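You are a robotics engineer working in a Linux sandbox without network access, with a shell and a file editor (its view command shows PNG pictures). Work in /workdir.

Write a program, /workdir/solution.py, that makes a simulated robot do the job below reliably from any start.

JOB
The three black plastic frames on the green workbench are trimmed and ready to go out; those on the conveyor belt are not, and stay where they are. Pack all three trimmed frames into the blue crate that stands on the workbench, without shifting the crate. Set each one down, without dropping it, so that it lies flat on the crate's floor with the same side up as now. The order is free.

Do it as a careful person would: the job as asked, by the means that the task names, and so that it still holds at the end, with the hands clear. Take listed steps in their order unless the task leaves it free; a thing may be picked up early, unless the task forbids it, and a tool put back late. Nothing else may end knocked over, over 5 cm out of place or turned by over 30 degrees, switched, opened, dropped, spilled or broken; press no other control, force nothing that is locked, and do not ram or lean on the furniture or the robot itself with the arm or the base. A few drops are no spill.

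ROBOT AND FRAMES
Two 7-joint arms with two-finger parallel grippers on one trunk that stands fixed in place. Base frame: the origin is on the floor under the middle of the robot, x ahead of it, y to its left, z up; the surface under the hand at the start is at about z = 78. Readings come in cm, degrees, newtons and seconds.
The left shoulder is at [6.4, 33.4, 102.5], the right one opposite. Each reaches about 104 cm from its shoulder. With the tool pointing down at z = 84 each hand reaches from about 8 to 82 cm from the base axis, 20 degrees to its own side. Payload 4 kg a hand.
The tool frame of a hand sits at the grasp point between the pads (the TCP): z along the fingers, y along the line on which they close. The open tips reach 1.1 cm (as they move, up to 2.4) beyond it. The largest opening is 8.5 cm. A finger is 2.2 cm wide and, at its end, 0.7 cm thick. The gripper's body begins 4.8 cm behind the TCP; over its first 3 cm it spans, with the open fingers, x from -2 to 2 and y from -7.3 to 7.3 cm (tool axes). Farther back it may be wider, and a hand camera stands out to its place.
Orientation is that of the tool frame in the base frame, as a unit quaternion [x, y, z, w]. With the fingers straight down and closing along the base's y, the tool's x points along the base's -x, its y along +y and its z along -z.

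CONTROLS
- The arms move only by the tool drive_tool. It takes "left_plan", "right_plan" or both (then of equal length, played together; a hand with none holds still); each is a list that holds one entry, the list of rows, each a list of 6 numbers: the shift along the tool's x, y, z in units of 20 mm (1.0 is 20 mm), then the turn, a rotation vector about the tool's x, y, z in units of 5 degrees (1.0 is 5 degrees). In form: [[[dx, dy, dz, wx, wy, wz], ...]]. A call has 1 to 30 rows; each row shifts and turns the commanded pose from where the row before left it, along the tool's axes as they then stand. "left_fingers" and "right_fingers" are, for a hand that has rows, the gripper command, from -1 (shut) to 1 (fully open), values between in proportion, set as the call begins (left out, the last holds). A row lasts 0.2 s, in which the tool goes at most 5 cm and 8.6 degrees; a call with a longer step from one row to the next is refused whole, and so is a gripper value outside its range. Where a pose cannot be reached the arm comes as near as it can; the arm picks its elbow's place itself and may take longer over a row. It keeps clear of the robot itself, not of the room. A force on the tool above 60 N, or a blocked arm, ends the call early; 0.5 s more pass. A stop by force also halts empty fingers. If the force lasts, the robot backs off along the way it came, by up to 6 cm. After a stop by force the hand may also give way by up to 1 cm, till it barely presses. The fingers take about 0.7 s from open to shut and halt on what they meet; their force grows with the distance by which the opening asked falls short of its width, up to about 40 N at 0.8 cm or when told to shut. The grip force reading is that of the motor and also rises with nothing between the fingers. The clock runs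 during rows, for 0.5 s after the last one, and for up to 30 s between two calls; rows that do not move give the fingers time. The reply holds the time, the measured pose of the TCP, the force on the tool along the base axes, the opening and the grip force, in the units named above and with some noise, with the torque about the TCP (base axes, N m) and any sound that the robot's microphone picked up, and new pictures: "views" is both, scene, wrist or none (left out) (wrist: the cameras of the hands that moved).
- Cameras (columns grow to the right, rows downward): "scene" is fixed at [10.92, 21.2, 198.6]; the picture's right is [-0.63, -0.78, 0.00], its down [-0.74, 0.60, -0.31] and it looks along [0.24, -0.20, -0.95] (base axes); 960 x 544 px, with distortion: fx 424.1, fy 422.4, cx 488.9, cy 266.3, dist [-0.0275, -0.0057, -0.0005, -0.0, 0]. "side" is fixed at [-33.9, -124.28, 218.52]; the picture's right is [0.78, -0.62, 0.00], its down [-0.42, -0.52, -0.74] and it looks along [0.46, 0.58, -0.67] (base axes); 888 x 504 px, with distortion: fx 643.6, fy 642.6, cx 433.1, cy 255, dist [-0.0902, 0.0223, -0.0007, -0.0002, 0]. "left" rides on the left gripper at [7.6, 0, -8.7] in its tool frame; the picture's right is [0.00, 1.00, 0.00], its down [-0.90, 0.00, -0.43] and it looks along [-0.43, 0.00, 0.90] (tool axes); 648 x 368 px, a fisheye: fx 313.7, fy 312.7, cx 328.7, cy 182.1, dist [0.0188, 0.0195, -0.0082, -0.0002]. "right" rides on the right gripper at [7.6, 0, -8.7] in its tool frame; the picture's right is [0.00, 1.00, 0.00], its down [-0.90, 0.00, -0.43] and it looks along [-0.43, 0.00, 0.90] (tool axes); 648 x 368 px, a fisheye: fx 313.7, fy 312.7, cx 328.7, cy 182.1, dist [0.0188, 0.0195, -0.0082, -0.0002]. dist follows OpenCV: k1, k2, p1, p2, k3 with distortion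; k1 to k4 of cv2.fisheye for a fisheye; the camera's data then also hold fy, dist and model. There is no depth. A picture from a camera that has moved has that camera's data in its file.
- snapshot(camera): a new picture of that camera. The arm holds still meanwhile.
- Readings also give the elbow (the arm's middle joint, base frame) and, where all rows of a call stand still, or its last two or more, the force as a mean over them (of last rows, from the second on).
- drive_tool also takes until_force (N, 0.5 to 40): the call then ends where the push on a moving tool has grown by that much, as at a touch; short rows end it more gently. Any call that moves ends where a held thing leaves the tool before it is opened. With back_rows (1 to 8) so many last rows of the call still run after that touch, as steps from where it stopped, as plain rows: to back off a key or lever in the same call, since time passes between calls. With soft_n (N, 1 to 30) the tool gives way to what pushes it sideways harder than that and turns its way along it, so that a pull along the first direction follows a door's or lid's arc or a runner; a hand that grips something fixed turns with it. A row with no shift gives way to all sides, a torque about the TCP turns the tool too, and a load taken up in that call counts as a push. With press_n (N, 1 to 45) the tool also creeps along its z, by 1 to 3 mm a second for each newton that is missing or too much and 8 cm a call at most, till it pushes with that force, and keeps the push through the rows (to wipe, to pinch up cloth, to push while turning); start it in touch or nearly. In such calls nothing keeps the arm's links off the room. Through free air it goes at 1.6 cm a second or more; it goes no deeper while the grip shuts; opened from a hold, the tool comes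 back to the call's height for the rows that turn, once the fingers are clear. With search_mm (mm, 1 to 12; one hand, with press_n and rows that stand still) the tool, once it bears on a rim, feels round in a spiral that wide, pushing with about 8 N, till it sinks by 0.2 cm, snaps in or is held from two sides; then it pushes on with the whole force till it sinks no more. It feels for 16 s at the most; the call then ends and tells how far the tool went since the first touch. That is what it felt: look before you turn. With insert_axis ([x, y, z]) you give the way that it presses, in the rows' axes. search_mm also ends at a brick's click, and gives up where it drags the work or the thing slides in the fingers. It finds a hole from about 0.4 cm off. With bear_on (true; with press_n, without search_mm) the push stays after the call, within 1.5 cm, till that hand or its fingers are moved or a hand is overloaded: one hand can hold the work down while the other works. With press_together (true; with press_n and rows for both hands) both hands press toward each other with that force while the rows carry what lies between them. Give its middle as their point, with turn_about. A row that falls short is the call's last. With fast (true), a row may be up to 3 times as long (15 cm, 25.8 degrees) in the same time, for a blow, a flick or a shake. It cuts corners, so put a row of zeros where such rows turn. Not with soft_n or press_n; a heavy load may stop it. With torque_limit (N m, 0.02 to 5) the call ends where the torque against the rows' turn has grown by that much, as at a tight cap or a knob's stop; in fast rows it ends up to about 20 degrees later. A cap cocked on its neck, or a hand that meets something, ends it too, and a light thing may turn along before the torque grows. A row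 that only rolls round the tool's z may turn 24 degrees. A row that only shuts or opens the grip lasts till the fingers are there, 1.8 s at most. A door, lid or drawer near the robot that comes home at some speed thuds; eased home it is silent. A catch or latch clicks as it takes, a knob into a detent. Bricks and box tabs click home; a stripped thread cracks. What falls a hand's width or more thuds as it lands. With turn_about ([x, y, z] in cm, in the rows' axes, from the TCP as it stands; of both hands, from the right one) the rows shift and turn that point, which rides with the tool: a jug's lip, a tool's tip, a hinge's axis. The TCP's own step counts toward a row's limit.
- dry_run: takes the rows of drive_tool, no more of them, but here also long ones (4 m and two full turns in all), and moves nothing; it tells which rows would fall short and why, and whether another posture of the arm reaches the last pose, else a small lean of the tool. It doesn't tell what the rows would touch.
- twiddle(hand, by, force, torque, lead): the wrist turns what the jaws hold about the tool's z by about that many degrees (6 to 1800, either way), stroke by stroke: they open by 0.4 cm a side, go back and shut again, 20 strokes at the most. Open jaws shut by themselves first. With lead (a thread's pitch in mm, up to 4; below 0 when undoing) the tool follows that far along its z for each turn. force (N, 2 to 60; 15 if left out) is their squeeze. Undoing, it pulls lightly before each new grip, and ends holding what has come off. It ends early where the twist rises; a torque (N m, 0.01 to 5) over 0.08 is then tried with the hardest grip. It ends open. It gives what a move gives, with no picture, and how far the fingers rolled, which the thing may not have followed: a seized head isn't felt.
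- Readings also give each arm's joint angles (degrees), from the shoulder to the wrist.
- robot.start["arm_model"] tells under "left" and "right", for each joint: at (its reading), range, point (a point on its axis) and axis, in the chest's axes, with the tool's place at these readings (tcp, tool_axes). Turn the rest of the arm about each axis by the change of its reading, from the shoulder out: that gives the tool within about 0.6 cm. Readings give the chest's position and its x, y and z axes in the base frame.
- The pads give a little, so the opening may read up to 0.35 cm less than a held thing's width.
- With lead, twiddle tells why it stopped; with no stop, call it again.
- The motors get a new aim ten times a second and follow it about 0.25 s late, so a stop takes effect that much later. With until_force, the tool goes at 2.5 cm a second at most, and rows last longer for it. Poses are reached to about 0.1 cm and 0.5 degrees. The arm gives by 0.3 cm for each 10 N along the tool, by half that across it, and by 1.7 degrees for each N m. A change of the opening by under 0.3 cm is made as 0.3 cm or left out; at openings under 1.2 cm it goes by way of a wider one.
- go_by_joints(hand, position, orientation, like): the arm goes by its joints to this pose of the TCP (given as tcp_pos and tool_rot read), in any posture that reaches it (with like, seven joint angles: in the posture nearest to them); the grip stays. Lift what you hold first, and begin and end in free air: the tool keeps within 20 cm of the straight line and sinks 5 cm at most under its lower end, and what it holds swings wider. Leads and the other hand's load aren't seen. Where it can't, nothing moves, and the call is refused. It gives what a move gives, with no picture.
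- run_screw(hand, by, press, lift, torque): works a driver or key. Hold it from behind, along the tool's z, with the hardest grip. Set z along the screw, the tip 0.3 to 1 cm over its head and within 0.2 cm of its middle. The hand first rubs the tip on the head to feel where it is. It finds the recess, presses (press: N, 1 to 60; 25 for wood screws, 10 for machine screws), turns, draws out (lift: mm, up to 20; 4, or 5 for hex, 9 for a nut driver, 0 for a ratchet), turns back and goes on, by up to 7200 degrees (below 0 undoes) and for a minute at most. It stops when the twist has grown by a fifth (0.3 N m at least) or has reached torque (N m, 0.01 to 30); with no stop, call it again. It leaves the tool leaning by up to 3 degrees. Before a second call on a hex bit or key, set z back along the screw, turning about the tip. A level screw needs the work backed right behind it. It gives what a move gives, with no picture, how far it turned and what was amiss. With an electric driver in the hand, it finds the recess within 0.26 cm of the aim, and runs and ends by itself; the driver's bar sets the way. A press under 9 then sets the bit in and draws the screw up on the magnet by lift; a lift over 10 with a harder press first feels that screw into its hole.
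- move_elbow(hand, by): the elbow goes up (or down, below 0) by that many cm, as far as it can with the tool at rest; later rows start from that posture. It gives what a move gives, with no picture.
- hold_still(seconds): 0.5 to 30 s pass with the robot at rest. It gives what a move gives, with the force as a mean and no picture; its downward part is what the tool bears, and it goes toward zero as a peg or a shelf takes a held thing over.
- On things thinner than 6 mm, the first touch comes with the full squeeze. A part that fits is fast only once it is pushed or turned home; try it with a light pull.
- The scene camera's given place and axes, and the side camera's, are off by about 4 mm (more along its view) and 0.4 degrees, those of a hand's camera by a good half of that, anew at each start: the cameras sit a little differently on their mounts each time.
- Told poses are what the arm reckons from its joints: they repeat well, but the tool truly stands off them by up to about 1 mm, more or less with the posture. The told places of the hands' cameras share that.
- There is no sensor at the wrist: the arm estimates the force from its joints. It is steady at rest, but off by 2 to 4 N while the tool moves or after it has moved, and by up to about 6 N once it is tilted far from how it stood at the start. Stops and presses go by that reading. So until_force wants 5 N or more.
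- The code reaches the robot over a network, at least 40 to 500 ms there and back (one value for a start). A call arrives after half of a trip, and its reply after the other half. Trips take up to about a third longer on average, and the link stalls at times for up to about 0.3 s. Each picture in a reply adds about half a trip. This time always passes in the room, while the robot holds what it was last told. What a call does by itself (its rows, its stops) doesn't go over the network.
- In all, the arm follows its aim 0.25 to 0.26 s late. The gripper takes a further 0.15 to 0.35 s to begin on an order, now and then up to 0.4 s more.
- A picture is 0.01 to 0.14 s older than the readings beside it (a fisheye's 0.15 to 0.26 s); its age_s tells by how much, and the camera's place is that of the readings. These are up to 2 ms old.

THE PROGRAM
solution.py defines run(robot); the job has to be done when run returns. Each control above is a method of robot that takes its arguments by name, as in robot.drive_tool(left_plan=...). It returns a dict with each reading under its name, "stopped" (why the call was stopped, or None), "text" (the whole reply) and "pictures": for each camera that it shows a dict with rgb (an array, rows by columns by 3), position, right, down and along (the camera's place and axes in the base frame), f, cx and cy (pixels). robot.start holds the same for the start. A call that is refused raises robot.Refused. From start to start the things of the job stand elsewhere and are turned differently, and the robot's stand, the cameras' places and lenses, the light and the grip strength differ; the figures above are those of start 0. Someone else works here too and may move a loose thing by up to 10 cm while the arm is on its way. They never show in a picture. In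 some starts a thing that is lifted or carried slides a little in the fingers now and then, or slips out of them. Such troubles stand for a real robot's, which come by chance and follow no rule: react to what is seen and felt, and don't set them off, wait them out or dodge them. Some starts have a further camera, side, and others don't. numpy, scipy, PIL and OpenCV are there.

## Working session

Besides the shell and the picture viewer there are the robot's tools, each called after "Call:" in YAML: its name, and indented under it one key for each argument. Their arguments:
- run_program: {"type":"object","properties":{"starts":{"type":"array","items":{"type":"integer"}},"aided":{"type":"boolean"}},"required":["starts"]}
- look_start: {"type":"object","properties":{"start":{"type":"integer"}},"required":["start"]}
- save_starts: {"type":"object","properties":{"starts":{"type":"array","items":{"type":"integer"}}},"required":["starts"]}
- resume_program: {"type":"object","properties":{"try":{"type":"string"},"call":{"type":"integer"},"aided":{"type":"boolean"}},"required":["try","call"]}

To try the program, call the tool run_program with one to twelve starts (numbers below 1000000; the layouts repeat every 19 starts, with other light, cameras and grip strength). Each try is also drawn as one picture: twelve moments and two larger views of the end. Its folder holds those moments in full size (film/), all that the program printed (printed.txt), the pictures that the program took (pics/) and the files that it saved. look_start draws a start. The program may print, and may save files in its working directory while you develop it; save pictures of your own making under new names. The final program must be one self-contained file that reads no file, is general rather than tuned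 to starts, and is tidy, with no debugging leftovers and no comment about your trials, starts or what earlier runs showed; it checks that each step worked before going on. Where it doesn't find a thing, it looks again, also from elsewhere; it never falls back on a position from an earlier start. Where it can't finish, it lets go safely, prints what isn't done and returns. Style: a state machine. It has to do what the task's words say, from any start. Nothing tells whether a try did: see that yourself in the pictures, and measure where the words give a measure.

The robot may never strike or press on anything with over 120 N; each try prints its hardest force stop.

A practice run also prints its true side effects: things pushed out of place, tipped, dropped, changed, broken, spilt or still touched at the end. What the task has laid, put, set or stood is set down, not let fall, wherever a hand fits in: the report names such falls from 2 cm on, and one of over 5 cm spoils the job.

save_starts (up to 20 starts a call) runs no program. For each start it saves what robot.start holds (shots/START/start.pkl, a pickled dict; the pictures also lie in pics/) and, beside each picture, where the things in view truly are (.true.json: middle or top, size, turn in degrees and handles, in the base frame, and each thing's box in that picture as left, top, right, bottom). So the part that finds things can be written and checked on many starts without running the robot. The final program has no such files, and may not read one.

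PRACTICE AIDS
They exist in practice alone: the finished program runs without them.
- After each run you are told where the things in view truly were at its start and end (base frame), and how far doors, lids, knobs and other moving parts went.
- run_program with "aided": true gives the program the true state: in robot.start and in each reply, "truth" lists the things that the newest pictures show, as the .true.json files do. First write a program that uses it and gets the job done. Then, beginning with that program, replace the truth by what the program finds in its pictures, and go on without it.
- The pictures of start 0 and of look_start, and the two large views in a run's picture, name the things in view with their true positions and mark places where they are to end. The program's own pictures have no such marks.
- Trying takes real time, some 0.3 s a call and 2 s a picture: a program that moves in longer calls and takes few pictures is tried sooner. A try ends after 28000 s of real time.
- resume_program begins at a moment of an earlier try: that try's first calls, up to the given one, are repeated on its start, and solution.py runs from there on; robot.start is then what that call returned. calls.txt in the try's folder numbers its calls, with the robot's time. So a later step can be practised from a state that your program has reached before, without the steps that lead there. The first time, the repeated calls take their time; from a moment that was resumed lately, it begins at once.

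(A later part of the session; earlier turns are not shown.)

View /workdir/dev/m3.png

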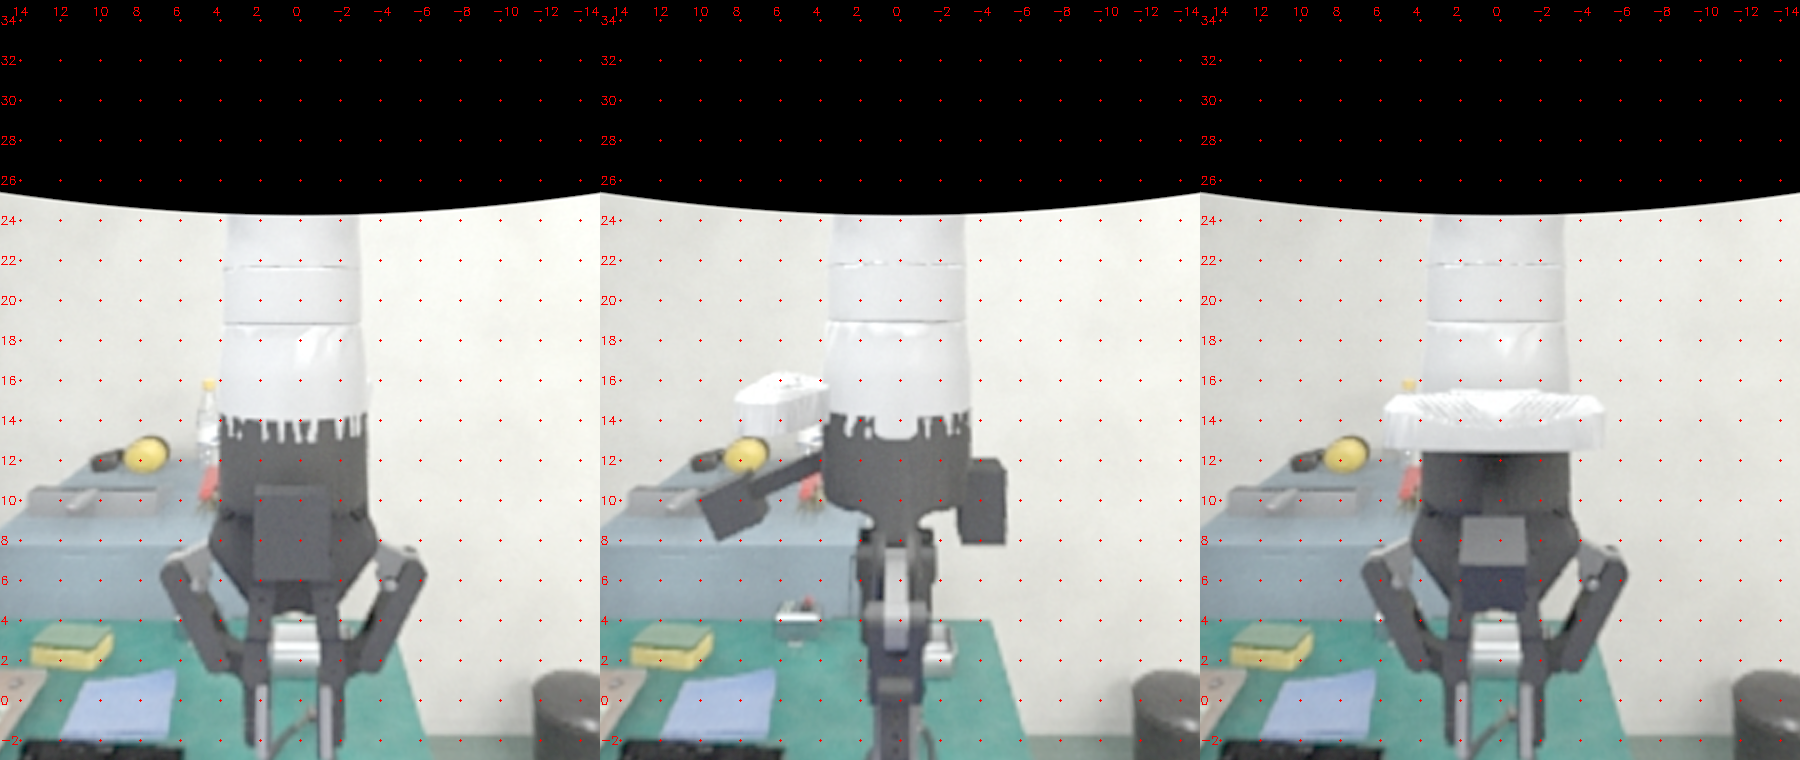

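```bash
cd /workdir; cat > dev/aided1.py <<'EOF'
import numpy as np, pickle
from scipy.spatial.transform import Rotation as Rot
SH = {'left': np.array([6.2, 33.4]), 'right': np.array([6.2, -33.4])}
def down_rot(yaw): return Rot.from_euler('z', yaw, degrees=True).as_matrix() @ np.diag([-1., 1., -1.])
def rot2(a): a = np.radians(a); return np.array([[np.cos(a), -np.sin(a)], [np.sin(a), np.cos(a)]])
def wrap(a): return (a+180) % 360-180
def az(h, p): d = np.array(p[:2])-SH[h]; return np.degrees(np.arctan2(d[1], d[0]))
def clamp(h, xy, z):
    d = np.array(xy[:2], float)-SH[h]; r = np.linalg.norm(d); m = np.sqrt(71.0**2-(z-71.5)**2)
    return SH[h]+d*min(1, m/r)
class Bot:
    def __init__(s, robot): s.r = robot; s.last = robot.start; s.log = []; s.seen = None
    def pose(s, h): return np.array(s.last[h+'_tcp_pos'], float), Rot.from_quat(s.last[h+'_tool_rot']).as_matrix()
    def yaw(s, h):
        p, R = s.pose(h); y = np.degrees(np.arctan2(-R[1, 0], -R[0, 0]))
        e = 180+az(h, p)+s.last[h+'_joint angles'][6]*(1 if h == 'right' else -1)
        return e+wrap(y-e)
    def move(s, h, p1, yaw=None, step=4.0, turn=7.5, fingers=None, **kw):
        p0, R = s.pose(h); y0 = s.yaw(h); yaw = y0 if yaw is None else yaw; p1 = np.array(p1, float)
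        n = max(2, int(np.ceil(max(np.linalg.norm(p1-p0)/step, abs(yaw-y0)/turn)))+2)
        w = np.minimum(1, np.minimum(np.arange(n)+1, n-np.arange(n))/2.0); t = np.cumsum(w)/w.sum()
        rows = []; p = p0
        for f in t:
            q = p0+(p1-p0)*f; Q = down_rot(y0+(yaw-y0)*f)
            rows.append([*map(float, R.T @ (q-p)/2), *map(float, Rot.from_matrix(R.T @ Q).as_rotvec(degrees=True)/5)]); p, R = q, Q
        for i in range(0, len(rows), 30):
            a = {h+'_plan': [rows[i:i+30]]}
            if fingers is not None: a[h+'_fingers'] = fingers
            s.last = s.r.drive_tool(**a, **kw)
            extra = [l for l in s.last['text'].split('\n') if not l.startswith(('left_', 'right_', 'time_s', 'chest')) and 'joints allow' not in l and 'changed by as much' not in l]
            if extra: print('  !', s.last['time_s'], extra, s.last[h+'_tcp_pos'], s.last[h+'_finger_gap'])
            if s.last['stopped']: break
        return s.last
    def grip(s, h, v):
        s.last = s.r.drive_tool(**{h+'_plan': [[[0]*6]], h+'_fingers': v}); return s.last
    def snap(s, cam, tag=''):
        r = s.r.snapshot(camera=cam)
        s.log.append(dict(tag=tag, cam=cam, pic=r['pictures'][cam], truth=r.get('truth'), read={k: v for k, v in s.last.items() if k not in ('pictures', 'truth', 'arm_model')}))
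        s.seen = r['truth']; return r
    def frames(s): return [t for t in s.seen if t['name'] == 'plastic frame']
    def near(s, c): return min(s.frames(), key=lambda t: np.linalg.norm(np.array(t['centre'][:2])-c[:2]))
def short(f): return f['centre'], f['yaw'], f['tilt']
def run(robot):
    b = Bot(robot)
    try: job(b, robot)
    finally: pickle.dump(b.log, open('log.pkl', 'wb'))
def job(b, robot):
    home = {'left': [38, 45, 118], 'right': [38, -50, 118]}
    for h in SH:
        p, _ = b.pose(h); b.move(h, [*p[:2], max(p[2], 110)])
        d = p[:2]-SH[h]; b.move(h, [*(SH[h]+d/np.linalg.norm(d)*40), 119])
        a = az(h, home[h])
        b.last = robot.go_by_joints(hand=h, position=home[h], orientation=list(Rot.from_matrix(down_rot(180+a)).as_quat()), like=[a if h == 'right' else -a, 10, 0, 80, 0, 90, 0])
        print(h, b.last['time_s'], b.last[h+'_joint angles'])
    b.snap('scene', 'scene')
    crate = [t for t in b.seen if t['name'] == 'blue crate' and 'centre' in t][0]['centre']
    todo = []
    for h in SH:
        for xy, z in ((home[h], 118), ([62, home[h][1]], 112)):
            b.move(h, [*clamp(h, xy, z), z], 180+az(h, xy)); b.snap(h, 'survey')
            for f in b.frames():
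                if all(np.linalg.norm(np.array(f['centre'])-g['centre']) > 11 for g in todo): todo.append(f)
        b.move(h, home[h])
    print('crate', crate, [short(f) for f in todo])
    todo.sort(key=lambda f: -f['centre'][1])
    for f, sy in zip(todo, (16.5, -16.5, 0)):
        h = 'left' if f['centre'][1] > 0 else 'right'
        for attempt in range(4):
            ok = True
            for z in (110, 88):
                g = np.array(f['centre'][:2])+rot2(f['yaw']) @ [1.0, 0.73]
                a = 180+az(h, g); ty = a+(f['yaw']-a+90) % 180-90
                b.move(h, [*clamp(h, g, z), z], ty, fingers=-0.46); b.snap(h, 'hover' if z > 100 else 'pre')
                f2 = b.near(g)
                if short(f2) != short(f): print('MOVED at', z, b.last['time_s'], short(f), short(f2)); f = f2; ok = False; break
            if not ok:
                p, _ = b.pose(h); b.move(h, [*clamp(h, p, 110), 110]); continue
            r = b.move(h, [*g, 80.85], step=0.6, until_force=6); z0 = r[h+'_tcp_pos'][2]
            r = b.grip(h, -1); b.snap(h, 'shut'); f2 = b.near(g)
            print('grip', h, r['time_s'], z0, r[h+'_finger_gap'], r[h+'_gripper_force'], short(f), short(f2))
            def rel(tag):
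                b.snap(h, tag); p, R = b.pose(h); t = b.near(p)
                d = R.T @ (np.array(t['centre'])-p)
                print('  ', tag, b.last['time_s'], d.round(1), t['tilt'], b.last[h+'_finger_gap'], b.last[h+'_gripper_force'])
                return t
            b.move(h, [*g, 87], step=1.5); f2 = rel('lift')
            if b.last[h+'_finger_gap'] > 0.5:
                b.move(h, [*clamp(h, g, 111), 111], step=3); f2 = rel('top')
            side = 1 if abs(wrap(ty-f['yaw'])) > 90 else -1
            s = np.array([crate[0]-4, crate[1]+sy+side*0.73])
            if b.last[h+'_finger_gap'] > 0.5:
                b.move(h, [*s, 111], 180, step=3); f2 = rel('over'); b.snap('scene', 'over')
            if b.last[h+'_finger_gap'] > 0.5:
                b.move(h, [*s, 85], 180, step=3); f2 = rel('low')
            if b.last[h+'_finger_gap'] < 0.5:
                print('LOST', short(f2)); f = f2
                p, _ = b.pose(h); b.move(h, [*p[:2], max(p[2], 95)]); b.move(h, [*clamp(h, p, 111), 111]); b.snap(h, 'lost'); f = b.near(p); print('  now', short(f))
                if f['tilt'] > 5 or abs(f['centre'][1]-crate[1]) < 28: break
                continue
            r = b.move(h, [*s, 80.5], 180, step=0.4, until_force=6); z1 = r[h+'_tcp_pos'][2]
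            b.grip(h, -0.46); b.move(h, [*s, 89], step=2); b.snap(h, 'placed')
            print('set', z1, short(b.near(s)), r[h+'_elbow'], r[h+'_joint angles'])
            b.move(h, [*s, 112]); b.snap(h, 'check')
            break
        b.move(h, home[h], 180+az(h, home[h]), fingers=1)
    b.snap('scene', 'end')
    print('end', b.last['time_s'], [short(f) for f in b.frames()], [t['centre'] for t in b.seen if t['name'] == 'blue crate' and 'centre' in t])
EOF
cp dev/aided1.py solution.py
```

```text
(no output)
```

Call:
run_program:
  starts: [0,6]
  aided: true

```text
start 0: the program crashed; ended at 22 s after 7 calls; force stops 0; side effects: none; picture: runs/007_start0/film.png
truly, at the start (base frame, cm): plastic frame middle [65.3, -57.6, 79.8], turned -5.0 degrees; blue crate top [57.0, 0.0, 78.6], turned -90.0 degrees; plastic frame middle [40.8, -42.0, 79.8], turned 158.0 degrees; plastic frame middle [37.8, 43.1, 79.8], turned 9.0 degrees; blue crate middle [57.0, 0.0, 90.5], turned -90.0 degrees; sprue nippers middle [42.2, -70.2, 78.5], turned -90.0 degrees; black nipper handle middle [46.4, -69.9, 78.5], turned to 20.0 degrees (shut 0.0, open 20.0)
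truly, at the end (base frame, cm): plastic frame middle [65.3, -57.6, 79.8], turned -5.0 degrees; blue crate top [57.0, 0.0, 78.6], turned -90.0 degrees; plastic frame middle [40.8, -42.0, 79.8], turned 158.0 degrees; plastic frame middle [37.8, 43.1, 79.8], turned 9.0 degrees; stretch film roll middle [68.0, 51.0, 90.5], turned -90.0 degrees; sprue nippers middle [42.2, -70.2, 78.5], turned -90.0 degrees
truly, parts that move: black nipper handle turns from 0 (shut) to 20 (open) degrees: 20 at the start, 20 to 20 on the way, 20 at the end
left 10.6 [-16.9, 4.1, 4.7, 77.6, -0.7, 98.3, 1.4]
right 21.8 [-26.0, 7.1, 2.7, 74.3, -0.4, 98.8, 1.1]
Traceback (most recent call last):
  File "solution.py", line 45, in run
    try: job(b, robot)
         ~~~^^^^^^^^^^
  File "solution.py", line 56, in job
    crate = [t for t in b.seen if t['name'] == 'blue crate' and 'centre' in t][0]['centre']
            ~~~~~~~~~~~~~~~~~~~~~~~~~~~~~~~~~~~~~~~~~~~~~~~~~~~~~~~~~~~~~~~~~~^^^
IndexError: list index out of range

start 6: the program crashed; ended at 25 s after 7 calls; force stops 0; side effects: none; picture: runs/007_start6/film.png
truly, at the start (base frame, cm): plastic frame middle [63.4, -47.4, 79.8], turned 14.0 degrees; blue crate top [57.0, -5.0, 78.6], turned -90.0 degrees; plastic frame middle [39.5, -50.6, 79.8], turned 95.0 degrees; plastic frame middle [42.7, 43.4, 79.8], turned -93.0 degrees; blue crate middle [57.0, -5.0, 90.5], turned -90.0 degrees
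truly, at the end (base frame, cm): plastic frame middle [63.4, -47.4, 79.8], turned 14.0 degrees; blue crate top [57.0, -5.0, 78.6], turned -90.0 degrees; plastic frame middle [39.5, -50.6, 79.8], turned 95.0 degrees; plastic frame middle [42.7, 43.4, 79.8], turned -93.0 degrees; stretch film roll middle [68.0, 46.0, 90.5], turned -90.0 degrees
left 11.1 [-17.0, 4.1, 4.1, 77.7, -0.3, 98.3, 1.1]
right 24.3 [-23.6, 6.9, 5.7, 74.4, -0.8, 98.7, 1.4]
Traceback (most recent call last):
  File "solution.py", line 45, in run
    try: job(b, robot)
         ~~~^^^^^^^^^^
  File "solution.py", line 56, in job
    crate = [t for t in b.seen if t['name'] == 'blue crate' and 'centre' in t][0]['centre']
            ~~~~~~~~~~~~~~~~~~~~~~~~~~~~~~~~~~~~~~~~~~~~~~~~~~~~~~~~~~~~~~~~~~^^^
IndexError: list index out of range
```

```bash
cd /workdir; python3 - <<'EOF'
s=open('dev/aided1.py').read()
s=s.replace("crate = [t for t in b.seen if t['name'] == 'blue crate' and 'centre' in t][0]['centre']","crate = [t.get('top', t.get('centre')) for t in robot.start['truth'] if t['name'] == 'blue crate'][0]")
s=s.replace("[t['centre'] for t in b.seen if t['name'] == 'blue crate' and 'centre' in t]","[t.get('top', t.get('centre')) for t in b.seen if t['name'] == 'blue crate']")
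open('dev/aided1.py','w').write(s)
EOF
cp dev/aided1.py solution.py
```

```text
(no output)
```

Call:
run_program:
  starts: [0,6]
  aided: true

```text
start 0: the program ran to its end; ended at 140 s after 87 calls; force stops 0; side effects: none; picture: runs/008_start0/film.png
truly, at the start (base frame, cm): plastic frame middle [65.3, -57.6, 79.8], turned -5.0 degrees; blue crate top [57.0, 0.0, 78.6], turned -90.0 degrees; plastic frame middle [40.8, -42.0, 79.8], turned 158.0 degrees; plastic frame middle [37.8, 43.1, 79.8], turned 9.0 degrees; blue crate middle [57.0, 0.0, 90.5], turned -90.0 degrees; sprue nippers middle [42.2, -70.2, 78.5], turned -90.0 degrees; black nipper handle middle [46.4, -69.9, 78.5], turned to 20.0 degrees (shut 0.0, open 20.0)
truly, at the end (base frame, cm): plastic frame middle [51.9, -0.1, 80.4], turned 0.0 degrees; blue crate top [57.0, 0.0, 78.6], turned -90.0 degrees; plastic frame middle [53.9, -16.5, 80.4], turned 180.0 degrees; plastic frame middle [51.9, 16.4, 80.4], turned 0.0 degrees; stretch film roll middle [68.0, 51.0, 90.5], turned -90.0 degrees; sprue nippers middle [42.2, -70.2, 78.5], turned -90.0 degrees
truly, parts that move: black nipper handle turns from 0 (shut) to 20 (open) degrees: 20 at the start, 20 to 20 on the way, 20 at the end; emergency stop knob slides from 0 (shut) to 7 (open) mm: 0 at the start, 0 to 0 on the way, 0 at the end; stop button slides from 0 (shut) to 4 (open) mm: -0 at the start, -0 to -0 on the way, -0 at the end; start button slides from 0 (shut) to 4 (open) mm: -0 at the start, -0 to -0 on the way, -0 at the end; direction switch turns from -45 (shut) to 45 (open) degrees: -45 at the start, -45 to -45 on the way, -45 at the end; speed dial turns from -130 (shut)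 to 130 (open) degrees: 0 at the start, 0 to 0 on the way, 0 at the end; eye switch turns from -45 (shut) to 45 (open) degrees: -45 at the start, -45 to -45 on the way, -45 at the end; bench lamp switch turns from -12 (shut) to 12 (open) degrees: 12 at the start, 12 to 12 on the way, 12 at the end
left 10.6 [-17.6, 4.1, 3.8, 77.7, -0.5, 98.3, 1.1]
right 21.8 [-23.8, 6.9, 5.3, 74.5, -0.6, 98.7, 1.2]
crate [57.0, 0.0, 78.6] [([65.3, -57.6, 79.8], -5.0, 0), ([40.8, -42.0, 79.8], 158.0, 0), ([37.8, 43.1, 79.8], 9.0, 0)]
grip left 45.2 81.09 1.2 39.6 ([37.8, 43.1, 79.8], 9.0, 0) ([37.8, 43.1, 79.8], 9.0, 0)
   lift 47.2 [-1.   0.8  1.3] 0 1.2 39.9
   top 50.2 [-1.   0.8  1.3] 0 1.2 40.3
   over 53.6 [-1.   0.8  1.3] 0 1.2 39.8
   low 56.7 [-1.   0.8  1.3] 0 1.2 39.7
set 81.68 ([51.9, 16.4, 80.4], 0.0, 0) [32.9, 27.69, 134.39] [12.2, 40.8, -10.0, 93.9, 9.1, 46.1, -26.5]
grip right 78.0 81.08 1.2 40.0 ([40.8, -42.0, 79.8], 158.0, 0) ([40.9, -41.9, 79.8], 158.0, 0)
   lift 80.8 [ 0.9 -0.8  1.3] 1 1.2 40.4
   top 83.7 [ 1.  -0.8  1.3] 0 1.2 39.9
   over 86.9 [ 0.9 -0.8  1.2] 0 1.2 39.7
   low 90.8 [ 0.9 -0.8  1.3] 0 1.2 39.7
set 81.68 ([53.9, -16.5, 80.4], 180.0, 0) [33.21, -28.72, 134.29] [10.2, 41.0, -12.9, 94.1, 11.7, 46.0, -28.2]
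grip right 113.4 81.08 1.2 40.3 ([65.3, -57.6, 79.8], -5.0, 0) ([65.2, -57.6, 79.8], -5.0, 0)
   lift 115.5 [-1.1  0.8  1.2] 0 1.2 39.9
   top 118.5 [-1.2  0.8  1.2] 0 1.2 40.2
   over 123.5 [-1.2  0.8  1.1] 0 1.2 39.9
   low 126.7 [-1.2  0.7  1.1] 0 1.2 39.7
set 81.6 ([51.9, -0.1, 80.4], 0.0, 0) [33.3, -16.49, 129.92] [32.2, 49.4, -6.3, 74.6, 5.7, 56.3, -39.7]
end 139.7 [([51.9, -0.1, 80.4], 0.0, 0), ([53.9, -16.5, 80.4], 180.0, 0), ([51.9, 16.4, 80.4], 0.0, 0)] [[57.0, 0.0, 78.6]]

start 6: the program ran to its end; ended at 162 s after 87 calls; force stops 0; side effects: none; picture: runs/008_start6/film.png
truly, at the start (base frame, cm): plastic frame middle [63.4, -47.4, 79.8], turned 14.0 degrees; blue crate top [57.0, -5.0, 78.6], turned -90.0 degrees; plastic frame middle [39.5, -50.6, 79.8], turned 95.0 degrees; plastic frame middle [42.7, 43.4, 79.8], turned -93.0 degrees; blue crate middle [57.0, -5.0, 90.5], turned -90.0 degrees
truly, at the end (base frame, cm): plastic frame middle [52.1, -21.6, 80.4], turned 0.0 degrees; blue crate top [57.0, -5.0, 78.6], turned -90.0 degrees; plastic frame middle [54.1, -5.0, 80.4], turned -180.0 degrees; plastic frame middle [53.9, 11.5, 80.4], turned -180.0 degrees; stretch film roll middle [68.0, 46.0, 90.5], turned -90.0 degrees
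truly, parts that move: start button slides from 0 (shut) to 4 (open) mm: -0 at the start, -0 to -0 on the way, -0 at the end; stop button slides from 0 (shut) to 4 (open) mm: -0 at the start, -0 to -0 on the way, -0 at the end; emergency stop knob slides from 0 (shut) to 7 (open) mm: 0 at the start, 0 to 0 on the way, 0 at the end; speed dial turns from -130 (shut) to 130 (open) degrees: 0 at the start, 0 to 0 on the way, 0 at the end; direction switch turns from -45 (shut) to 45 (open) degrees: -45 at the start, -45 to -45 on the way, -45 at the end; eye switch turns from -45 (shut) to 45 (open) degrees: -45 at the start, -45 to -45 on the way, -45 at the end; gauge switch slides from 0 (shut) to 18 (open) mm: 0 at the start, 0 to 0 on the way, 0 at the end; black nipper handle turns from 0 (shut) to 20 (open) degrees: 20 at the start, 20 to 20 on the way, 20 at the end
left 11.1 [-15.3, 4.1, 6.2, 77.6, -0.5, 98.4, 1.3]
right 22.8 [-24.8, 6.8, 4.0, 74.5, -0.5, 98.6, 1.3]
crate [57.0, -5.0, 78.6] [([63.4, -47.4, 79.8], 14.0, 0), ([39.5, -50.6, 79.8], 95.0, 0), ([42.7, 43.4, 79.8], -93.0, 0)]
grip left 51.2 81.09 1.19 30.8 ([42.7, 43.4, 79.8], -93.0, 0) ([42.7, 43.4, 79.8], -93.0, 0)
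   lift 53.8 [ 0.9 -0.8  1.3] 1 1.19 30.8
   top 57.3 [ 0.9 -0.8  1.3] 0 1.19 30.6
   over 61.6 [ 1.  -0.7  1.2] 0 1.19 30.8
   low 65.8 [ 0.9 -0.7  1.2] 0 1.19 30.7
set 81.67 ([53.9, 11.5, 80.4], -180.0, 0) [34.19, 25.81, 132.9] [15.5, 44.0, -16.1, 88.4, 14.5, 49.7, -36.9]
grip right 91.8 81.02 1.19 30.8 ([63.4, -47.4, 79.8], 14.0, 0) ([63.4, -47.5, 79.8], 14.0, 0)
   lift 94.5 [-1.   0.8  1.2] 0 1.19 30.8
   top 98.0 [-1.1  0.9  1.1] 0 1.19 30.9
   over 101.8 [-0.9  0.8  1.2] 0 1.19 30.5
   low 105.8 [-1.   0.9  1.1] 0 1.19 30.7
set 81.58 ([52.1, -21.6, 80.4], 0.0, 0) [32.5, -28.71, 134.82] [10.3, 39.8, -6.4, 95.9, 5.7, 44.8, -19.1]
grip right 131.7 81.02 1.19 30.5 ([39.5, -50.6, 79.8], 95.0, 0) ([39.6, -50.6, 79.8], 95.0, 0)
   lift 134.3 [ 1.  -0.8  1.3] 1 1.19 30.9
   top 137.8 [ 1.  -0.8  1.3] 0 1.19 30.5
   over 142.9 [ 0.9 -0.7  1.2] 0 1.19 30.2
   low 147.2 [ 1.  -0.8  1.2] 0 1.19 31.0
set 81.63 ([54.1, -5.0, 80.4], -180.0, 0) [34.0, -21.58, 131.8] [23.1, 46.1, -11.8, 82.8, 10.6, 52.3, -37.7]
end 161.8 [([52.1, -21.6, 80.4], 0.0, 0), ([54.1, -5.0, 80.4], -180.0, 0), ([53.9, 11.5, 80.4], -180.0, 0)] [[57.0, -5.0, 78.6]]
```

```bash
cd /workdir; python3 - <<'EOF'
s=open('dev/aided1.py').read()
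if '_print' not in s:
    s=s.replace("SH = {","_print = print\ndef print(*a):\n    _print(*a, file=open('detail.txt', 'a'))\nSH = {",1)
open('dev/aided1.py','w').write(s)
EOF
cp dev/aided1.py solution.py; head -8 solution.py; ls runs
```

```text
import numpy as np, pickle
from scipy.spatial.transform import Rotation as Rot
_print = print
def print(*a):
    _print(*a, file=open('detail.txt', 'a'))
SH = {'left': np.array([6.2, 33.4]), 'right': np.array([6.2, -33.4])}
def down_rot(yaw): return Rot.from_euler('z', yaw, degrees=True).as_matrix() @ np.diag([-1., 1., -1.])
def rot2(a): a = np.radians(a); return np.array([[np.cos(a), -np.sin(a)], [np.sin(a), np.cos(a)]])
002_start0
003_start0
004_start0
005_start0
006_start0
007_start0
007_start6
008_start0
008_start6
```

Call:
run_program:
  starts: [1,2,3,4,5,7,8,9,10,11]
  aided: true

```text
start 1: the program ran to its end; ended at 173 s after 99 calls; force stops 0; side effects: none; picture: runs/009_start1/film.png
truly, at the start (base frame, cm): plastic frame middle [59.8, -55.7, 79.8], turned 66.0 degrees; blue crate top [52.0, 0.0, 78.6], turned -90.0 degrees; plastic frame middle [36.3, -47.5, 79.8], turned -167.0 degrees; plastic frame middle [41.9, 48.4, 79.8], turned 18.0 degrees; blue crate middle [52.0, 0.0, 90.5], turned -90.0 degrees; gauge switch middle [81.0, -51.2, 83.3], slid to 0.0 (shut 0.0, open 1.8); black nipper handle middle [41.3, -69.9, 78.5], turned to 20.0 degrees (shut 0.0, open 20.0); sprue nippers middle [37.1, -70.2, 78.5], turned -90.0 degrees; blue wiping cloth middle [61.4, -77.0, 78.3], its own corners [[55.1, -71.3, 78.1], [55.0, -71.9, 78.3], [55.3, -71.9, 78.4], [55.6, -71.4, 78.6]], 27% lying open
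truly, at the end (base frame, cm): plastic frame middle [47.0, -0.2, 80.4], turned 0.0 degrees; blue crate top [52.0, 0.0, 78.6], turned -90.0 degrees; plastic frame middle [49.0, -16.5, 80.4], turned 180.0 degrees; plastic frame middle [47.0, 16.4, 80.4], turned 0.0 degrees; stretch film roll middle [63.0, 51.0, 90.5], turned -90.0 degrees; sprue nippers middle [37.1, -70.2, 78.5], turned -90.0 degrees; black nipper handle middle [41.3, -69.9, 78.5], turned to 20.0 degrees (shut 0.0, open 20.0)
truly, parts that move: gauge switch slides from 0 (shut) to 18 (open) mm: 0 at the start, 0 to 0 on the way, 0 at the end; black nipper handle turns from 0 (shut) to 20 (open) degrees: 20 at the start, 20 to 20 on the way, 20 at the end; emergency stop knob slides from 0 (shut) to 7 (open) mm: 0 at the start, 0 to 0 on the way, 0 at the end; stop button slides from 0 (shut) to 4 (open) mm: -0 at the start, -0 to -0 on the way, -0 at the end; start button slides from 0 (shut) to 4 (open) mm: -0 at the start, -0 to -0 on the way, -0 at the end; eye switch turns from -45 (shut) to 45 (open) degrees: -45 at the start, -45 to -45 on the way, -45 at the end; main switch turns from -45 (shut) to 45 (open) degrees: -45 at the start, -45 to -45 on the way, -45 at the end; direction switch turns from -45 (shut) to 45 (open) degrees: -45 at the start, -45 to -45 on the way, -45 at the end

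start 2: the program ran to its end; ended at 134 s after 87 calls; force stops 0; side effects: none; picture: runs/009_start2/film.png
truly, at the start (base frame, cm): plastic frame middle [56.6, -37.9, 79.8], turned 99.0 degrees; blue crate top [47.0, 5.0, 78.6], turned -90.0 degrees; plastic frame middle [30.0, -44.3, 79.8], turned -51.0 degrees; plastic frame middle [36.9, 45.5, 79.8], turned 168.0 degrees; blue crate middle [47.0, 5.0, 90.5], turned -90.0 degrees
truly, at the end (base frame, cm): plastic frame middle [44.0, -11.3, 80.4], turned 180.0 degrees; blue crate top [47.0, 5.0, 78.6], turned -90.0 degrees; plastic frame middle [42.0, 4.9, 80.4], turned 0.0 degrees; plastic frame middle [43.9, 21.6, 80.4], turned 180.0 degrees; stretch film roll middle [58.0, 56.0, 90.5], turned -90.0 degrees; black nipper handle middle [36.3, -64.9, 78.5], turned to 20.0 degrees (shut 0.0, open 20.0); sprue nippers middle [32.1, -65.2, 78.5], turned -90.0 degrees
truly, parts that move: black nipper handle turns from 0 (shut) to 20 (open) degrees: 20 at the start, 20 to 20 on the way, 20 at the end; emergency stop knob slides from 0 (shut) to 7 (open) mm: 0 at the start, 0 to 0 on the way, 0 at the end; stop button slides from 0 (shut) to 4 (open) mm: -0 at the start, -0 to -0 on the way, -0 at the end; start button slides from 0 (shut) to 4 (open) mm: -0 at the start, -0 to -0 on the way, -0 at the end; eye switch turns from -45 (shut) to 45 (open) degrees: -45 at the start, -45 to -45 on the way, -45 at the end; direction switch turns from -45 (shut) to 45 (open) degrees: -45 at the start, -45 to -45 on the way, -45 at the end; speed dial turns from -130 (shut) to 130 (open) degrees: 0 at the start, 0 to 0 on the way, 0 at the end; main switch turns from -45 (shut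) to 45 (open) degrees: -45 at the start, -45 to -45 on the way, -45 at the end

start 3: the program ran to its end; ended at 142 s after 87 calls; force stops 0; side effects: none; picture: runs/009_start3/film.png
truly, at the start (base frame, cm): plastic frame middle [61.1, -50.3, 79.8], turned 6.0 degrees; blue crate top [52.0, 0.0, 78.6], turned -90.0 degrees; plastic frame middle [37.8, -43.9, 79.8], turned 24.0 degrees; plastic frame middle [35.6, 45.4, 79.8], turned 49.0 degrees; blue crate middle [52.0, 0.0, 90.5], turned -90.0 degrees; gauge switch middle [81.0, -51.2, 83.3], slid to 0.0 (shut 0.0, open 1.8); black nipper handle middle [41.3, -69.9, 78.5], turned to 20.0 degrees (shut 0.0, open 20.0); sprue nippers middle [37.1, -70.2, 78.5], turned -90.0 degrees
truly, at the end (base frame, cm): plastic frame middle [46.9, -0.1, 80.4], turned 0.0 degrees; blue crate top [52.0, 0.0, 78.6], turned -90.0 degrees; plastic frame middle [47.0, -16.6, 80.4], turned 0.0 degrees; plastic frame middle [47.1, 16.4, 80.4], turned 0.0 degrees; stretch film roll middle [63.0, 51.0, 90.5], turned -90.0 degrees; sprue nippers middle [37.1, -70.2, 78.5], turned -90.0 degrees; black nipper handle middle [41.3, -69.9, 78.5], turned to 20.0 degrees (shut 0.0, open 20.0)
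truly, parts that move: gauge switch slides from 0 (shut) to 18 (open) mm: 0 at the start, 0 to 0 on the way, 0 at the end; black nipper handle turns from 0 (shut) to 20 (open) degrees: 20 at the start, 20 to 20 on the way, 20 at the end; emergency stop knob slides from 0 (shut) to 7 (open) mm: 0 at the start, 0 to 0 on the way, 0 at the end; stop button slides from 0 (shut) to 4 (open) mm: -0 at the start, -0 to -0 on the way, -0 at the end; start button slides from 0 (shut) to 4 (open) mm: -0 at the start, -0 to -0 on the way, -0 at the end; eye switch turns from -45 (shut) to 45 (open) degrees: -45 at the start, -45 to -45 on the way, -45 at the end; direction switch turns from -45 (shut) to 45 (open) degrees: -45 at the start, -45 to -45 on the way, -45 at the end; speed dial turns from -130 (shut) to 130 (open) degrees: 0 at the start, 0 to 0 on the way, 0 at the end

start 4: the program ran to its end; ended at 145 s after 87 calls; force stops 0; side effects: none; picture: runs/009_start4/film.png
truly, at the start (base frame, cm): plastic frame middle [65.0, -45.7, 79.8], turned -151.0 degrees; blue crate top [57.0, -5.0, 78.6], turned -90.0 degrees; plastic frame middle [38.6, -54.2, 79.8], turned 120.0 degrees; plastic frame middle [42.2, 39.5, 79.8], turned 89.0 degrees; blue crate middle [57.0, -5.0, 90.5], turned -90.0 degrees; black nipper handle middle [46.3, -74.9, 78.5], turned to 20.0 degrees (shut 0.0, open 20.0); gauge switch middle [86.0, -56.2, 83.3], slid to 0.0 (shut 0.0, open 1.8); sprue nippers middle [42.1, -75.2, 78.5], turned -90.0 degrees; blue wiping cloth middle [66.4, -82.0, 78.3], its own corners [[60.1, -76.3, 78.1], [60.0, -76.9, 78.3], [60.3, -76.9, 78.4], [60.6, -76.4, 78.6]], 27% lying open; top drawer middle [47.6, -77.5, 65.0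], slid to 0.0 (shut 0.0, open 38.0)
truly, at the end (base frame, cm): plastic frame middle [53.8, -21.3, 80.4], turned 180.0 degrees; blue crate top [57.0, -5.0, 78.6], turned -90.0 degrees; plastic frame middle [54.0, -5.0, 80.4], turned 180.0 degrees; plastic frame middle [52.0, 11.4, 80.4], turned 0.0 degrees; stretch film roll middle [68.0, 46.0, 90.5], turned -90.0 degrees
truly, parts that move: black nipper handle turns from 0 (shut) to 20 (open) degrees: 20 at the start, 20 to 20 on the way, 20 at the end; gauge switch slides from 0 (shut) to 18 (open) mm: 0 at the start, 0 to 0 on the way, 0 at the end; top drawer slides from 0 (shut) to 380 (open) mm: 0 at the start, 0 to 0 on the way, 0 at the end; start button slides from 0 (shut) to 4 (open) mm: -0 at the start, -0 to -0 on the way, -0 at the end; stop button slides from 0 (shut) to 4 (open) mm: -0 at the start, -0 to -0 on the way, -0 at the end; emergency stop knob slides from 0 (shut) to 7 (open) mm: 0 at the start, 0 to 0 on the way, 0 at the end; speed dial turns from -130 (shut) to 130 (open) degrees: 0 at the start, 0 to 0 on the way, 0 at the end; direction switch turns from -45 (shut) to 45 (open) degrees: -45 at the start, -45 to -45 on the way, -45 at the end

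start 5: the program ran to its end; ended at 145 s after 87 calls; force stops 0; side effects: none; picture: runs/009_start5/film.png
truly, at the start (base frame, cm): plastic frame middle [60.6, -54.3, 79.8], turned 83.0 degrees; blue crate top [57.0, 0.0, 78.6], turned -90.0 degrees; plastic frame middle [43.0, -47.3, 79.8], turned -90.0 degrees; plastic frame middle [48.2, 44.2, 79.8], turned 106.0 degrees; blue crate middle [57.0, 0.0, 90.5], turned -90.0 degrees; sprue nippers middle [42.2, -70.2, 78.5], turned -90.0 degrees; black nipper handle middle [46.4, -69.9, 78.5], turned to 20.0 degrees (shut 0.0, open 20.0)
truly, at the end (base frame, cm): plastic frame middle [54.1, 0.2, 80.4], turned -180.0 degrees; blue crate top [57.0, 0.0, 78.6], turned -90.0 degrees; plastic frame middle [52.1, -16.6, 80.4], turned 0.0 degrees; plastic frame middle [54.0, 16.7, 80.4], turned -180.0 degrees; stretch film roll middle [68.0, 51.0, 90.5], turned -90.0 degrees; sprue nippers middle [42.2, -70.2, 78.5], turned -90.0 degrees; black nipper handle middle [46.4, -69.9, 78.5], turned to 20.0 degrees (shut 0.0, open 20.0)
truly, parts that move: black nipper handle turns from 0 (shut) to 20 (open) degrees: 20 at the start, 20 to 20 on the way, 20 at the end; emergency stop knob slides from 0 (shut) to 7 (open) mm: 0 at the start, 0 to 0 on the way, 0 at the end; stop button slides from 0 (shut) to 4 (open) mm: -0 at the start, -0 to -0 on the way, -0 at the end; start button slides from 0 (shut) to 4 (open) mm: -0 at the start, -0 to -0 on the way, -0 at the end; direction switch turns from -45 (shut) to 45 (open) degrees: -45 at the start, -45 to -45 on the way, -45 at the end; speed dial turns from -130 (shut) to 130 (open) degrees: 0 at the start, 0 to 0 on the way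, 0 at the end; eye switch turns from -45 (shut) to 45 (open) degrees: -45 at the start, -45 to -45 on the way, -45 at the end; gauge switch slides from 0 (shut) to 18 (open) mm: 0 at the start, 0 to 0 on the way, 0 at the end

start 7: the program ran to its end; ended at 151 s after 87 calls; force stops 0; side effects: none; picture: runs/009_start7/film.png
truly, at the start (base frame, cm): plastic frame middle [52.8, -41.2, 79.8], turned -78.0 degrees; blue crate top [47.0, 0.0, 78.6], turned -90.0 degrees; plastic frame middle [29.6, -41.9, 79.8], turned -149.0 degrees; plastic frame middle [41.6, 45.5, 79.8], turned -103.0 degrees; blue crate middle [47.0, 0.0, 90.5], turned -90.0 degrees; emergency stop knob middle [74.8, 37.5, 86.0], slid to 0.0 (shut 0.0, open 0.7); stretch film roll middle [58.0, 51.0, 90.5], turned -90.0 degrees
truly, at the end (base frame, cm): plastic frame middle [42.0, -16.6, 80.4], turned 0.0 degrees; blue crate top [47.0, 0.0, 78.6], turned -90.0 degrees; plastic frame middle [43.9, 0.1, 80.4], turned 180.0 degrees; plastic frame middle [44.0, 16.7, 80.4], turned -180.0 degrees; stretch film roll middle [58.0, 51.0, 90.5], turned -90.0 degrees; black nipper handle middle [36.3, -69.9, 78.5], turned to 20.0 degrees (shut 0.0, open 20.0); sprue nippers middle [32.1, -70.2, 78.5], turned -90.0 degrees
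truly, parts that move: emergency stop knob slides from 0 (shut) to 7 (open) mm: 0 at the start, 0 to 0 on the way, 0 at the end; black nipper handle turns from 0 (shut) to 20 (open) degrees: 20 at the start, 20 to 20 on the way, 20 at the end; stop button slides from 0 (shut) to 4 (open) mm: -0 at the start, -0 to -0 on the way, -0 at the end; direction switch turns from -45 (shut) to 45 (open) degrees: -45 at the start, -45 to -45 on the way, -45 at the end; speed dial turns from -130 (shut) to 130 (open) degrees: 0 at the start, 0 to 0 on the way, 0 at the end; eye switch turns from -45 (shut) to 45 (open) degrees: -45 at the start, -45 to -45 on the way, -45 at the end; main switch turns from -45 (shut) to 45 (open) degrees: -45 at the start, -45 to -45 on the way, -45 at the end; start button slides from 0 (shut) to 4 (open) mm: -0 at the start, -0 to -0 on the way, -0 at the end

start 8: the program ran to its end; ended at 132 s after 87 calls; force stops 0; side effects: none; picture: runs/009_start8/film.png
truly, at the start (base frame, cm): plastic frame middle [64.8, -62.7, 79.8], turned -101.0 degrees; blue crate top [57.0, -5.0, 78.6], turned -90.0 degrees; plastic frame middle [38.9, -46.6, 79.8], turned 41.0 degrees; plastic frame middle [51.5, 34.7, 79.8], turned 7.0 degrees; blue crate middle [57.0, -5.0, 90.5], turned -90.0 degrees
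truly, at the end (base frame, cm): plastic frame middle [52.1, -5.1, 80.4], turned 0.0 degrees; blue crate top [57.0, -5.0, 78.6], turned -90.0 degrees; plastic frame middle [52.0, -21.6, 80.4], turned 0.0 degrees; plastic frame middle [52.0, 11.3, 80.4], turned 0.0 degrees; stretch film roll middle [68.0, 46.0, 90.5], turned -90.0 degrees
truly, parts that move: start button slides from 0 (shut) to 4 (open) mm: -0 at the start, -0 to -0 on the way, -0 at the end; stop button slides from 0 (shut) to 4 (open) mm: -0 at the start, -0 to -0 on the way, -0 at the end; emergency stop knob slides from 0 (shut) to 7 (open) mm: 0 at the start, 0 to 0 on the way, 0 at the end; speed dial turns from -130 (shut) to 130 (open) degrees: 0 at the start, 0 to 0 on the way, 0 at the end; direction switch turns from -45 (shut) to 45 (open) degrees: -45 at the start, -45 to -45 on the way, -45 at the end; eye switch turns from -45 (shut) to 45 (open) degrees: -45 at the start, -45 to -45 on the way, -45 at the end; gauge switch slides from 0 (shut) to 18 (open) mm: 0 at the start, 0 to 0 on the way, 0 at the end; black nipper handle turns from 0 (shut) to 20 (open) degrees: 20 at the start, 20 to 20 on the way, 20 at the end

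start 9: the program ran to its end; ended at 149 s after 99 calls; force stops 0; side effects: none; picture: runs/009_start9/film.png
truly, at the start (base frame, cm): plastic frame middle [62.5, -42.6, 79.8], turned -118.0 degrees; blue crate top [52.0, 0.0, 78.6], turned -90.0 degrees; plastic frame middle [37.9, -45.3, 79.8], turned 21.0 degrees; plastic frame middle [42.4, 45.4, 79.8], turned 11.0 degrees; blue crate middle [52.0, 0.0, 90.5], turned -90.0 degrees; black nipper handle middle [41.3, -69.9, 78.5], turned to 20.0 degrees (shut 0.0, open 20.0); sprue nippers middle [37.1, -70.2, 78.5], turned -90.0 degrees; gauge switch middle [81.0, -51.2, 83.3], slid to 0.0 (shut 0.0, open 1.8)
truly, at the end (base frame, cm): plastic frame middle [49.1, -16.4, 80.4], turned 180.0 degrees; blue crate top [52.0, 0.0, 78.6], turned -90.0 degrees; plastic frame middle [47.0, 0.0, 80.4], turned 0.0 degrees; plastic frame middle [47.1, 16.4, 80.4], turned 0.0 degrees; stretch film roll middle [63.0, 51.0, 90.5], turned -90.0 degrees; sprue nippers middle [37.1, -70.2, 78.5], turned -90.0 degrees; black nipper handle middle [41.3, -69.9, 78.5], turned to 20.0 degrees (shut 0.0, open 20.0)
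truly, parts that move: black nipper handle turns from 0 (shut) to 20 (open) degrees: 20 at the start, 20 to 20 on the way, 20 at the end; gauge switch slides from 0 (shut) to 18 (open) mm: 0 at the start, 0 to 0 on the way, 0 at the end; emergency stop knob slides from 0 (shut) to 7 (open) mm: 0 at the start, 0 to 0 on the way, 0 at the end; stop button slides from 0 (shut) to 4 (open) mm: -0 at the start, -0 to -0 on the way, -0 at the end; eye switch turns from -45 (shut) to 45 (open) degrees: -45 at the start, -45 to -45 on the way, -45 at the end; start button slides from 0 (shut) to 4 (open) mm: -0 at the start, -0 to -0 on the way, -0 at the end; direction switch turns from -45 (shut) to 45 (open) degrees: -45 at the start, -45 to -45 on the way, -45 at the end; speed dial turns from -130 (shut) to 130 (open) degrees: 0 at the start, 0 to 0 on the way, 0 at the end

start 10: the program ran to its end; ended at 139 s after 95 calls; force stops 0; side effects: none; picture: runs/009_start10/film.png
truly, at the start (base frame, cm): plastic frame middle [60.9, -51.6, 79.8], turned -82.0 degrees; blue crate top [52.0, 0.0, 78.6], turned -90.0 degrees; plastic frame middle [38.4, -43.3, 79.8], turned 34.0 degrees; plastic frame middle [38.8, 40.5, 79.8], turned 161.0 degrees; blue crate middle [52.0, 0.0, 90.5], turned -90.0 degrees; black nipper handle middle [41.4, -69.9, 78.5], turned to 20.0 degrees (shut 0.0, open 20.0); sprue nippers middle [37.2, -70.2, 78.5], turned -90.0 degrees
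truly, at the end (base frame, cm): plastic frame middle [47.1, -0.1, 80.4], turned 0.0 degrees; blue crate top [52.0, 0.0, 78.6], turned -90.0 degrees; plastic frame middle [46.9, -16.6, 80.4], turned 0.0 degrees; plastic frame middle [48.9, 16.6, 80.4], turned 180.0 degrees; stretch film roll middle [63.0, 51.0, 90.5], turned -90.0 degrees; sprue nippers middle [37.2, -70.2, 78.5], turned -90.0 degrees; black nipper handle middle [41.4, -69.9, 78.5], turned to 20.0 degrees (shut 0.0, open 20.0)
truly, parts that move: black nipper handle turns from 0 (shut) to 20 (open) degrees: 20 at the start, 20 to 20 on the way, 20 at the end; emergency stop knob slides from 0 (shut) to 7 (open) mm: 0 at the start, 0 to 0 on the way, 0 at the end; stop button slides from 0 (shut) to 4 (open) mm: -0 at the start, -0 to -0 on the way, -0 at the end; start button slides from 0 (shut) to 4 (open) mm: -0 at the start, -0 to -0 on the way, -0 at the end; direction switch turns from -45 (shut) to 45 (open) degrees: -45 at the start, -45 to -45 on the way, -45 at the end; speed dial turns from -130 (shut) to 130 (open) degrees: 0 at the start, 0 to 0 on the way, 0 at the end; eye switch turns from -45 (shut) to 45 (open) degrees: -45 at the start, -45 to -45 on the way, -45 at the end; main switch turns from -45 (shut) to 45 (open) degrees: -45 at the start, -45 to -45 on the way, -45 at the end

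start 11: the program ran to its end; ended at 178 s after 99 calls; force stops 0; side effects: none; picture: runs/009_start11/film.png
truly, at the start (base frame, cm): plastic frame middle [64.0, -55.3, 79.8], turned 142.0 degrees; blue crate top [57.0, 0.0, 78.6], turned -90.0 degrees; plastic frame middle [36.4, -41.8, 79.8], turned 86.0 degrees; plastic frame middle [37.2, 37.5, 79.8], turned -4.0 degrees; blue crate middle [57.0, 0.0, 90.5], turned -90.0 degrees; sprue nippers middle [42.2, -70.2, 78.5], turned -90.0 degrees; black nipper handle middle [46.4, -69.9, 78.5], turned to 20.0 degrees (shut 0.0, open 20.0)
truly, at the end (base frame, cm): plastic frame middle [54.0, 0.1, 80.4], turned -180.0 degrees; blue crate top [57.0, 0.0, 78.6], turned -90.0 degrees; plastic frame middle [54.0, -16.4, 80.4], turned -180.0 degrees; plastic frame middle [52.0, 16.4, 80.4], turned 0.0 degrees; stretch film roll middle [68.0, 51.0, 90.5], turned -90.0 degrees; sprue nippers middle [42.2, -70.2, 78.5], turned -90.0 degrees; black nipper handle middle [46.4, -69.9, 78.5], turned to 20.0 degrees (shut 0.0, open 20.0)
truly, parts that move: black nipper handle turns from 0 (shut) to 20 (open) degrees: 20 at the start, 20 to 20 on the way, 20 at the end; emergency stop knob slides from 0 (shut) to 7 (open) mm: 0 at the start, 0 to 0 on the way, 0 at the end; stop button slides from 0 (shut) to 4 (open) mm: -0 at the start, -0 to -0 on the way, -0 at the end; start button slides from 0 (shut) to 4 (open) mm: -0 at the start, -0 to -0 on the way, -0 at the end; direction switch turns from -45 (shut) to 45 (open) degrees: -45 at the start, -45 to -45 on the way, -45 at the end; speed dial turns from -130 (shut) to 130 (open) degrees: 0 at the start, 0 to 0 on the way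, 0 at the end; eye switch turns from -45 (shut) to 45 (open) degrees: -45 at the start, -45 to -45 on the way, -45 at the end; bench lamp switch turns from -12 (shut) to 12 (open) degrees: 12 at the start, 12 to 12 on the way, 12 at the end
```

```bash
cd /workdir; for s in 1 9 10 11; do echo == $s; grep -vE "^(set|left|right|crate|end)" runs/009_start$s/detail.txt | cut -c1-230 | grep -B2 -A3 -E "MOVED|LOST|!"; done; echo; echo slides; for d in runs/009_*; do echo $d $(grep -E "^ +(lift|top|over|low)" $d/detail.txt | python3 -c "
import sys,re
o=[]
for l in sys.stdin:
    v=[float(x) for x in re.findall(r'-?\d+\.?\d*',l)]
    if abs(abs(v[1])-1)>0.3 or abs(v[3]-1.22)>0.2 or v[4]>1: o.append(l.strip())
print(o)"); done
```

```text
== 1
grip right 86.0 82.09 0.0 33.4 ([36.3, -47.5, 79.8], -167.0, 0) ([38.6, -38.6, 79.8], -164.0, 0)
   lift 88.4 [ 5.2 -8.8  7.2] 0 0.0 33.8
LOST ([38.6, -38.6, 79.8], -164.0, 0)
  now ([38.6, -38.6, 79.8], -164.0, 0)
grip right 103.8 81.1 1.2 43.1 ([38.6, -38.6, 79.8], -164.0, 0) ([38.6, -38.6, 79.8], -164.0, 0)
   lift 106.3 [ 1.  -0.8  1.3] 0 1.2 43.0
== 9
grip left 43.4 82.78 0.0 15.5 ([42.4, 45.4, 79.8], 11.0, 0) ([34.9, 45.1, 79.8], 12.0, 0)
   lift 45.1 [-8.4 -0.3  7.2] 0 0.0 16.3
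LOST ([34.9, 45.1, 79.8], 12.0, 0)
  now ([34.9, 45.1, 79.8], 12.0, 0)
grip left 57.9 81.06 1.21 21.5 ([34.9, 45.1, 79.8], 12.0, 0) ([34.9, 45.0, 79.8], 12.0, 0)
   lift 59.9 [-0.9  0.8  1.3] 0 1.21 21.5
== 10
   over 82.4 [-1.1  0.8  1.3] 0 1.2 41.4
   low 85.3 [-1.1  0.8  1.2] 0 1.2 41.2
MOVED at 88 101.4 ([60.9, -51.6, 79.8], -82.0, 0) ([61.3, -46.9, 79.8], -81.0, 0)
MOVED at 110 105.0 ([61.3, -46.9, 79.8], -81.0, 0) ([61.7, -41.9, 79.8], -81.0, 0)
grip right 114.6 81.08 1.2 41.1 ([61.7, -41.9, 79.8], -81.0, 0) ([61.7, -41.9, 79.8], -81.0, 0)
   lift 116.7 [-1.   0.8  1.2] 1 1.2 41.0
   top 119.5 [-1.   0.8  1.3] 0 1.2 40.3
== 11
grip right 131.0 82.11 0.0 31.2 ([64.0, -55.3, 79.8], 142.0, 0) ([63.8, -48.6, 79.8], 142.0, 0)
   lift 133.4 [-3.3 -5.9  7.2] 0 0.0 31.3
LOST ([63.8, -48.6, 79.8], 142.0, 0)
  now ([63.8, -48.6, 79.8], 142.0, 0)
grip right 148.3 81.12 1.2 38.2 ([63.8, -48.6, 79.8], 142.0, 0) ([63.8, -48.5, 79.8], 142.0, 0)
   lift 150.8 [ 1.1 -0.8  1.3] 0 1.2 38.7

slides
runs/009_start1 ['lift 88.4 [ 5.2 -8.8 7.2] 0 0.0 33.8']
runs/009_start10 []
runs/009_start11 ['lift 133.4 [-3.3 -5.9 7.2] 0 0.0 31.3', 'over 159.2 [ 1. -0.8 1. ] 0 1.2 38.6']
runs/009_start2 []
runs/009_start3 []
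runs/009_start4 ['lift 86.0 [ 0.9 -0.9 1. ] 1 1.2 22.3', 'over 92.1 [ 0.9 -0.8 1. ] 0 1.2 21.4', 'low 95.5 [ 0.8 -0.8 1. ] 0 1.2 22.2']
runs/009_start5 []
runs/009_start7 []
runs/009_start8 []
runs/009_start9 ['lift 45.1 [-8.4 -0.3 7.2] 0 0.0 16.3']
```

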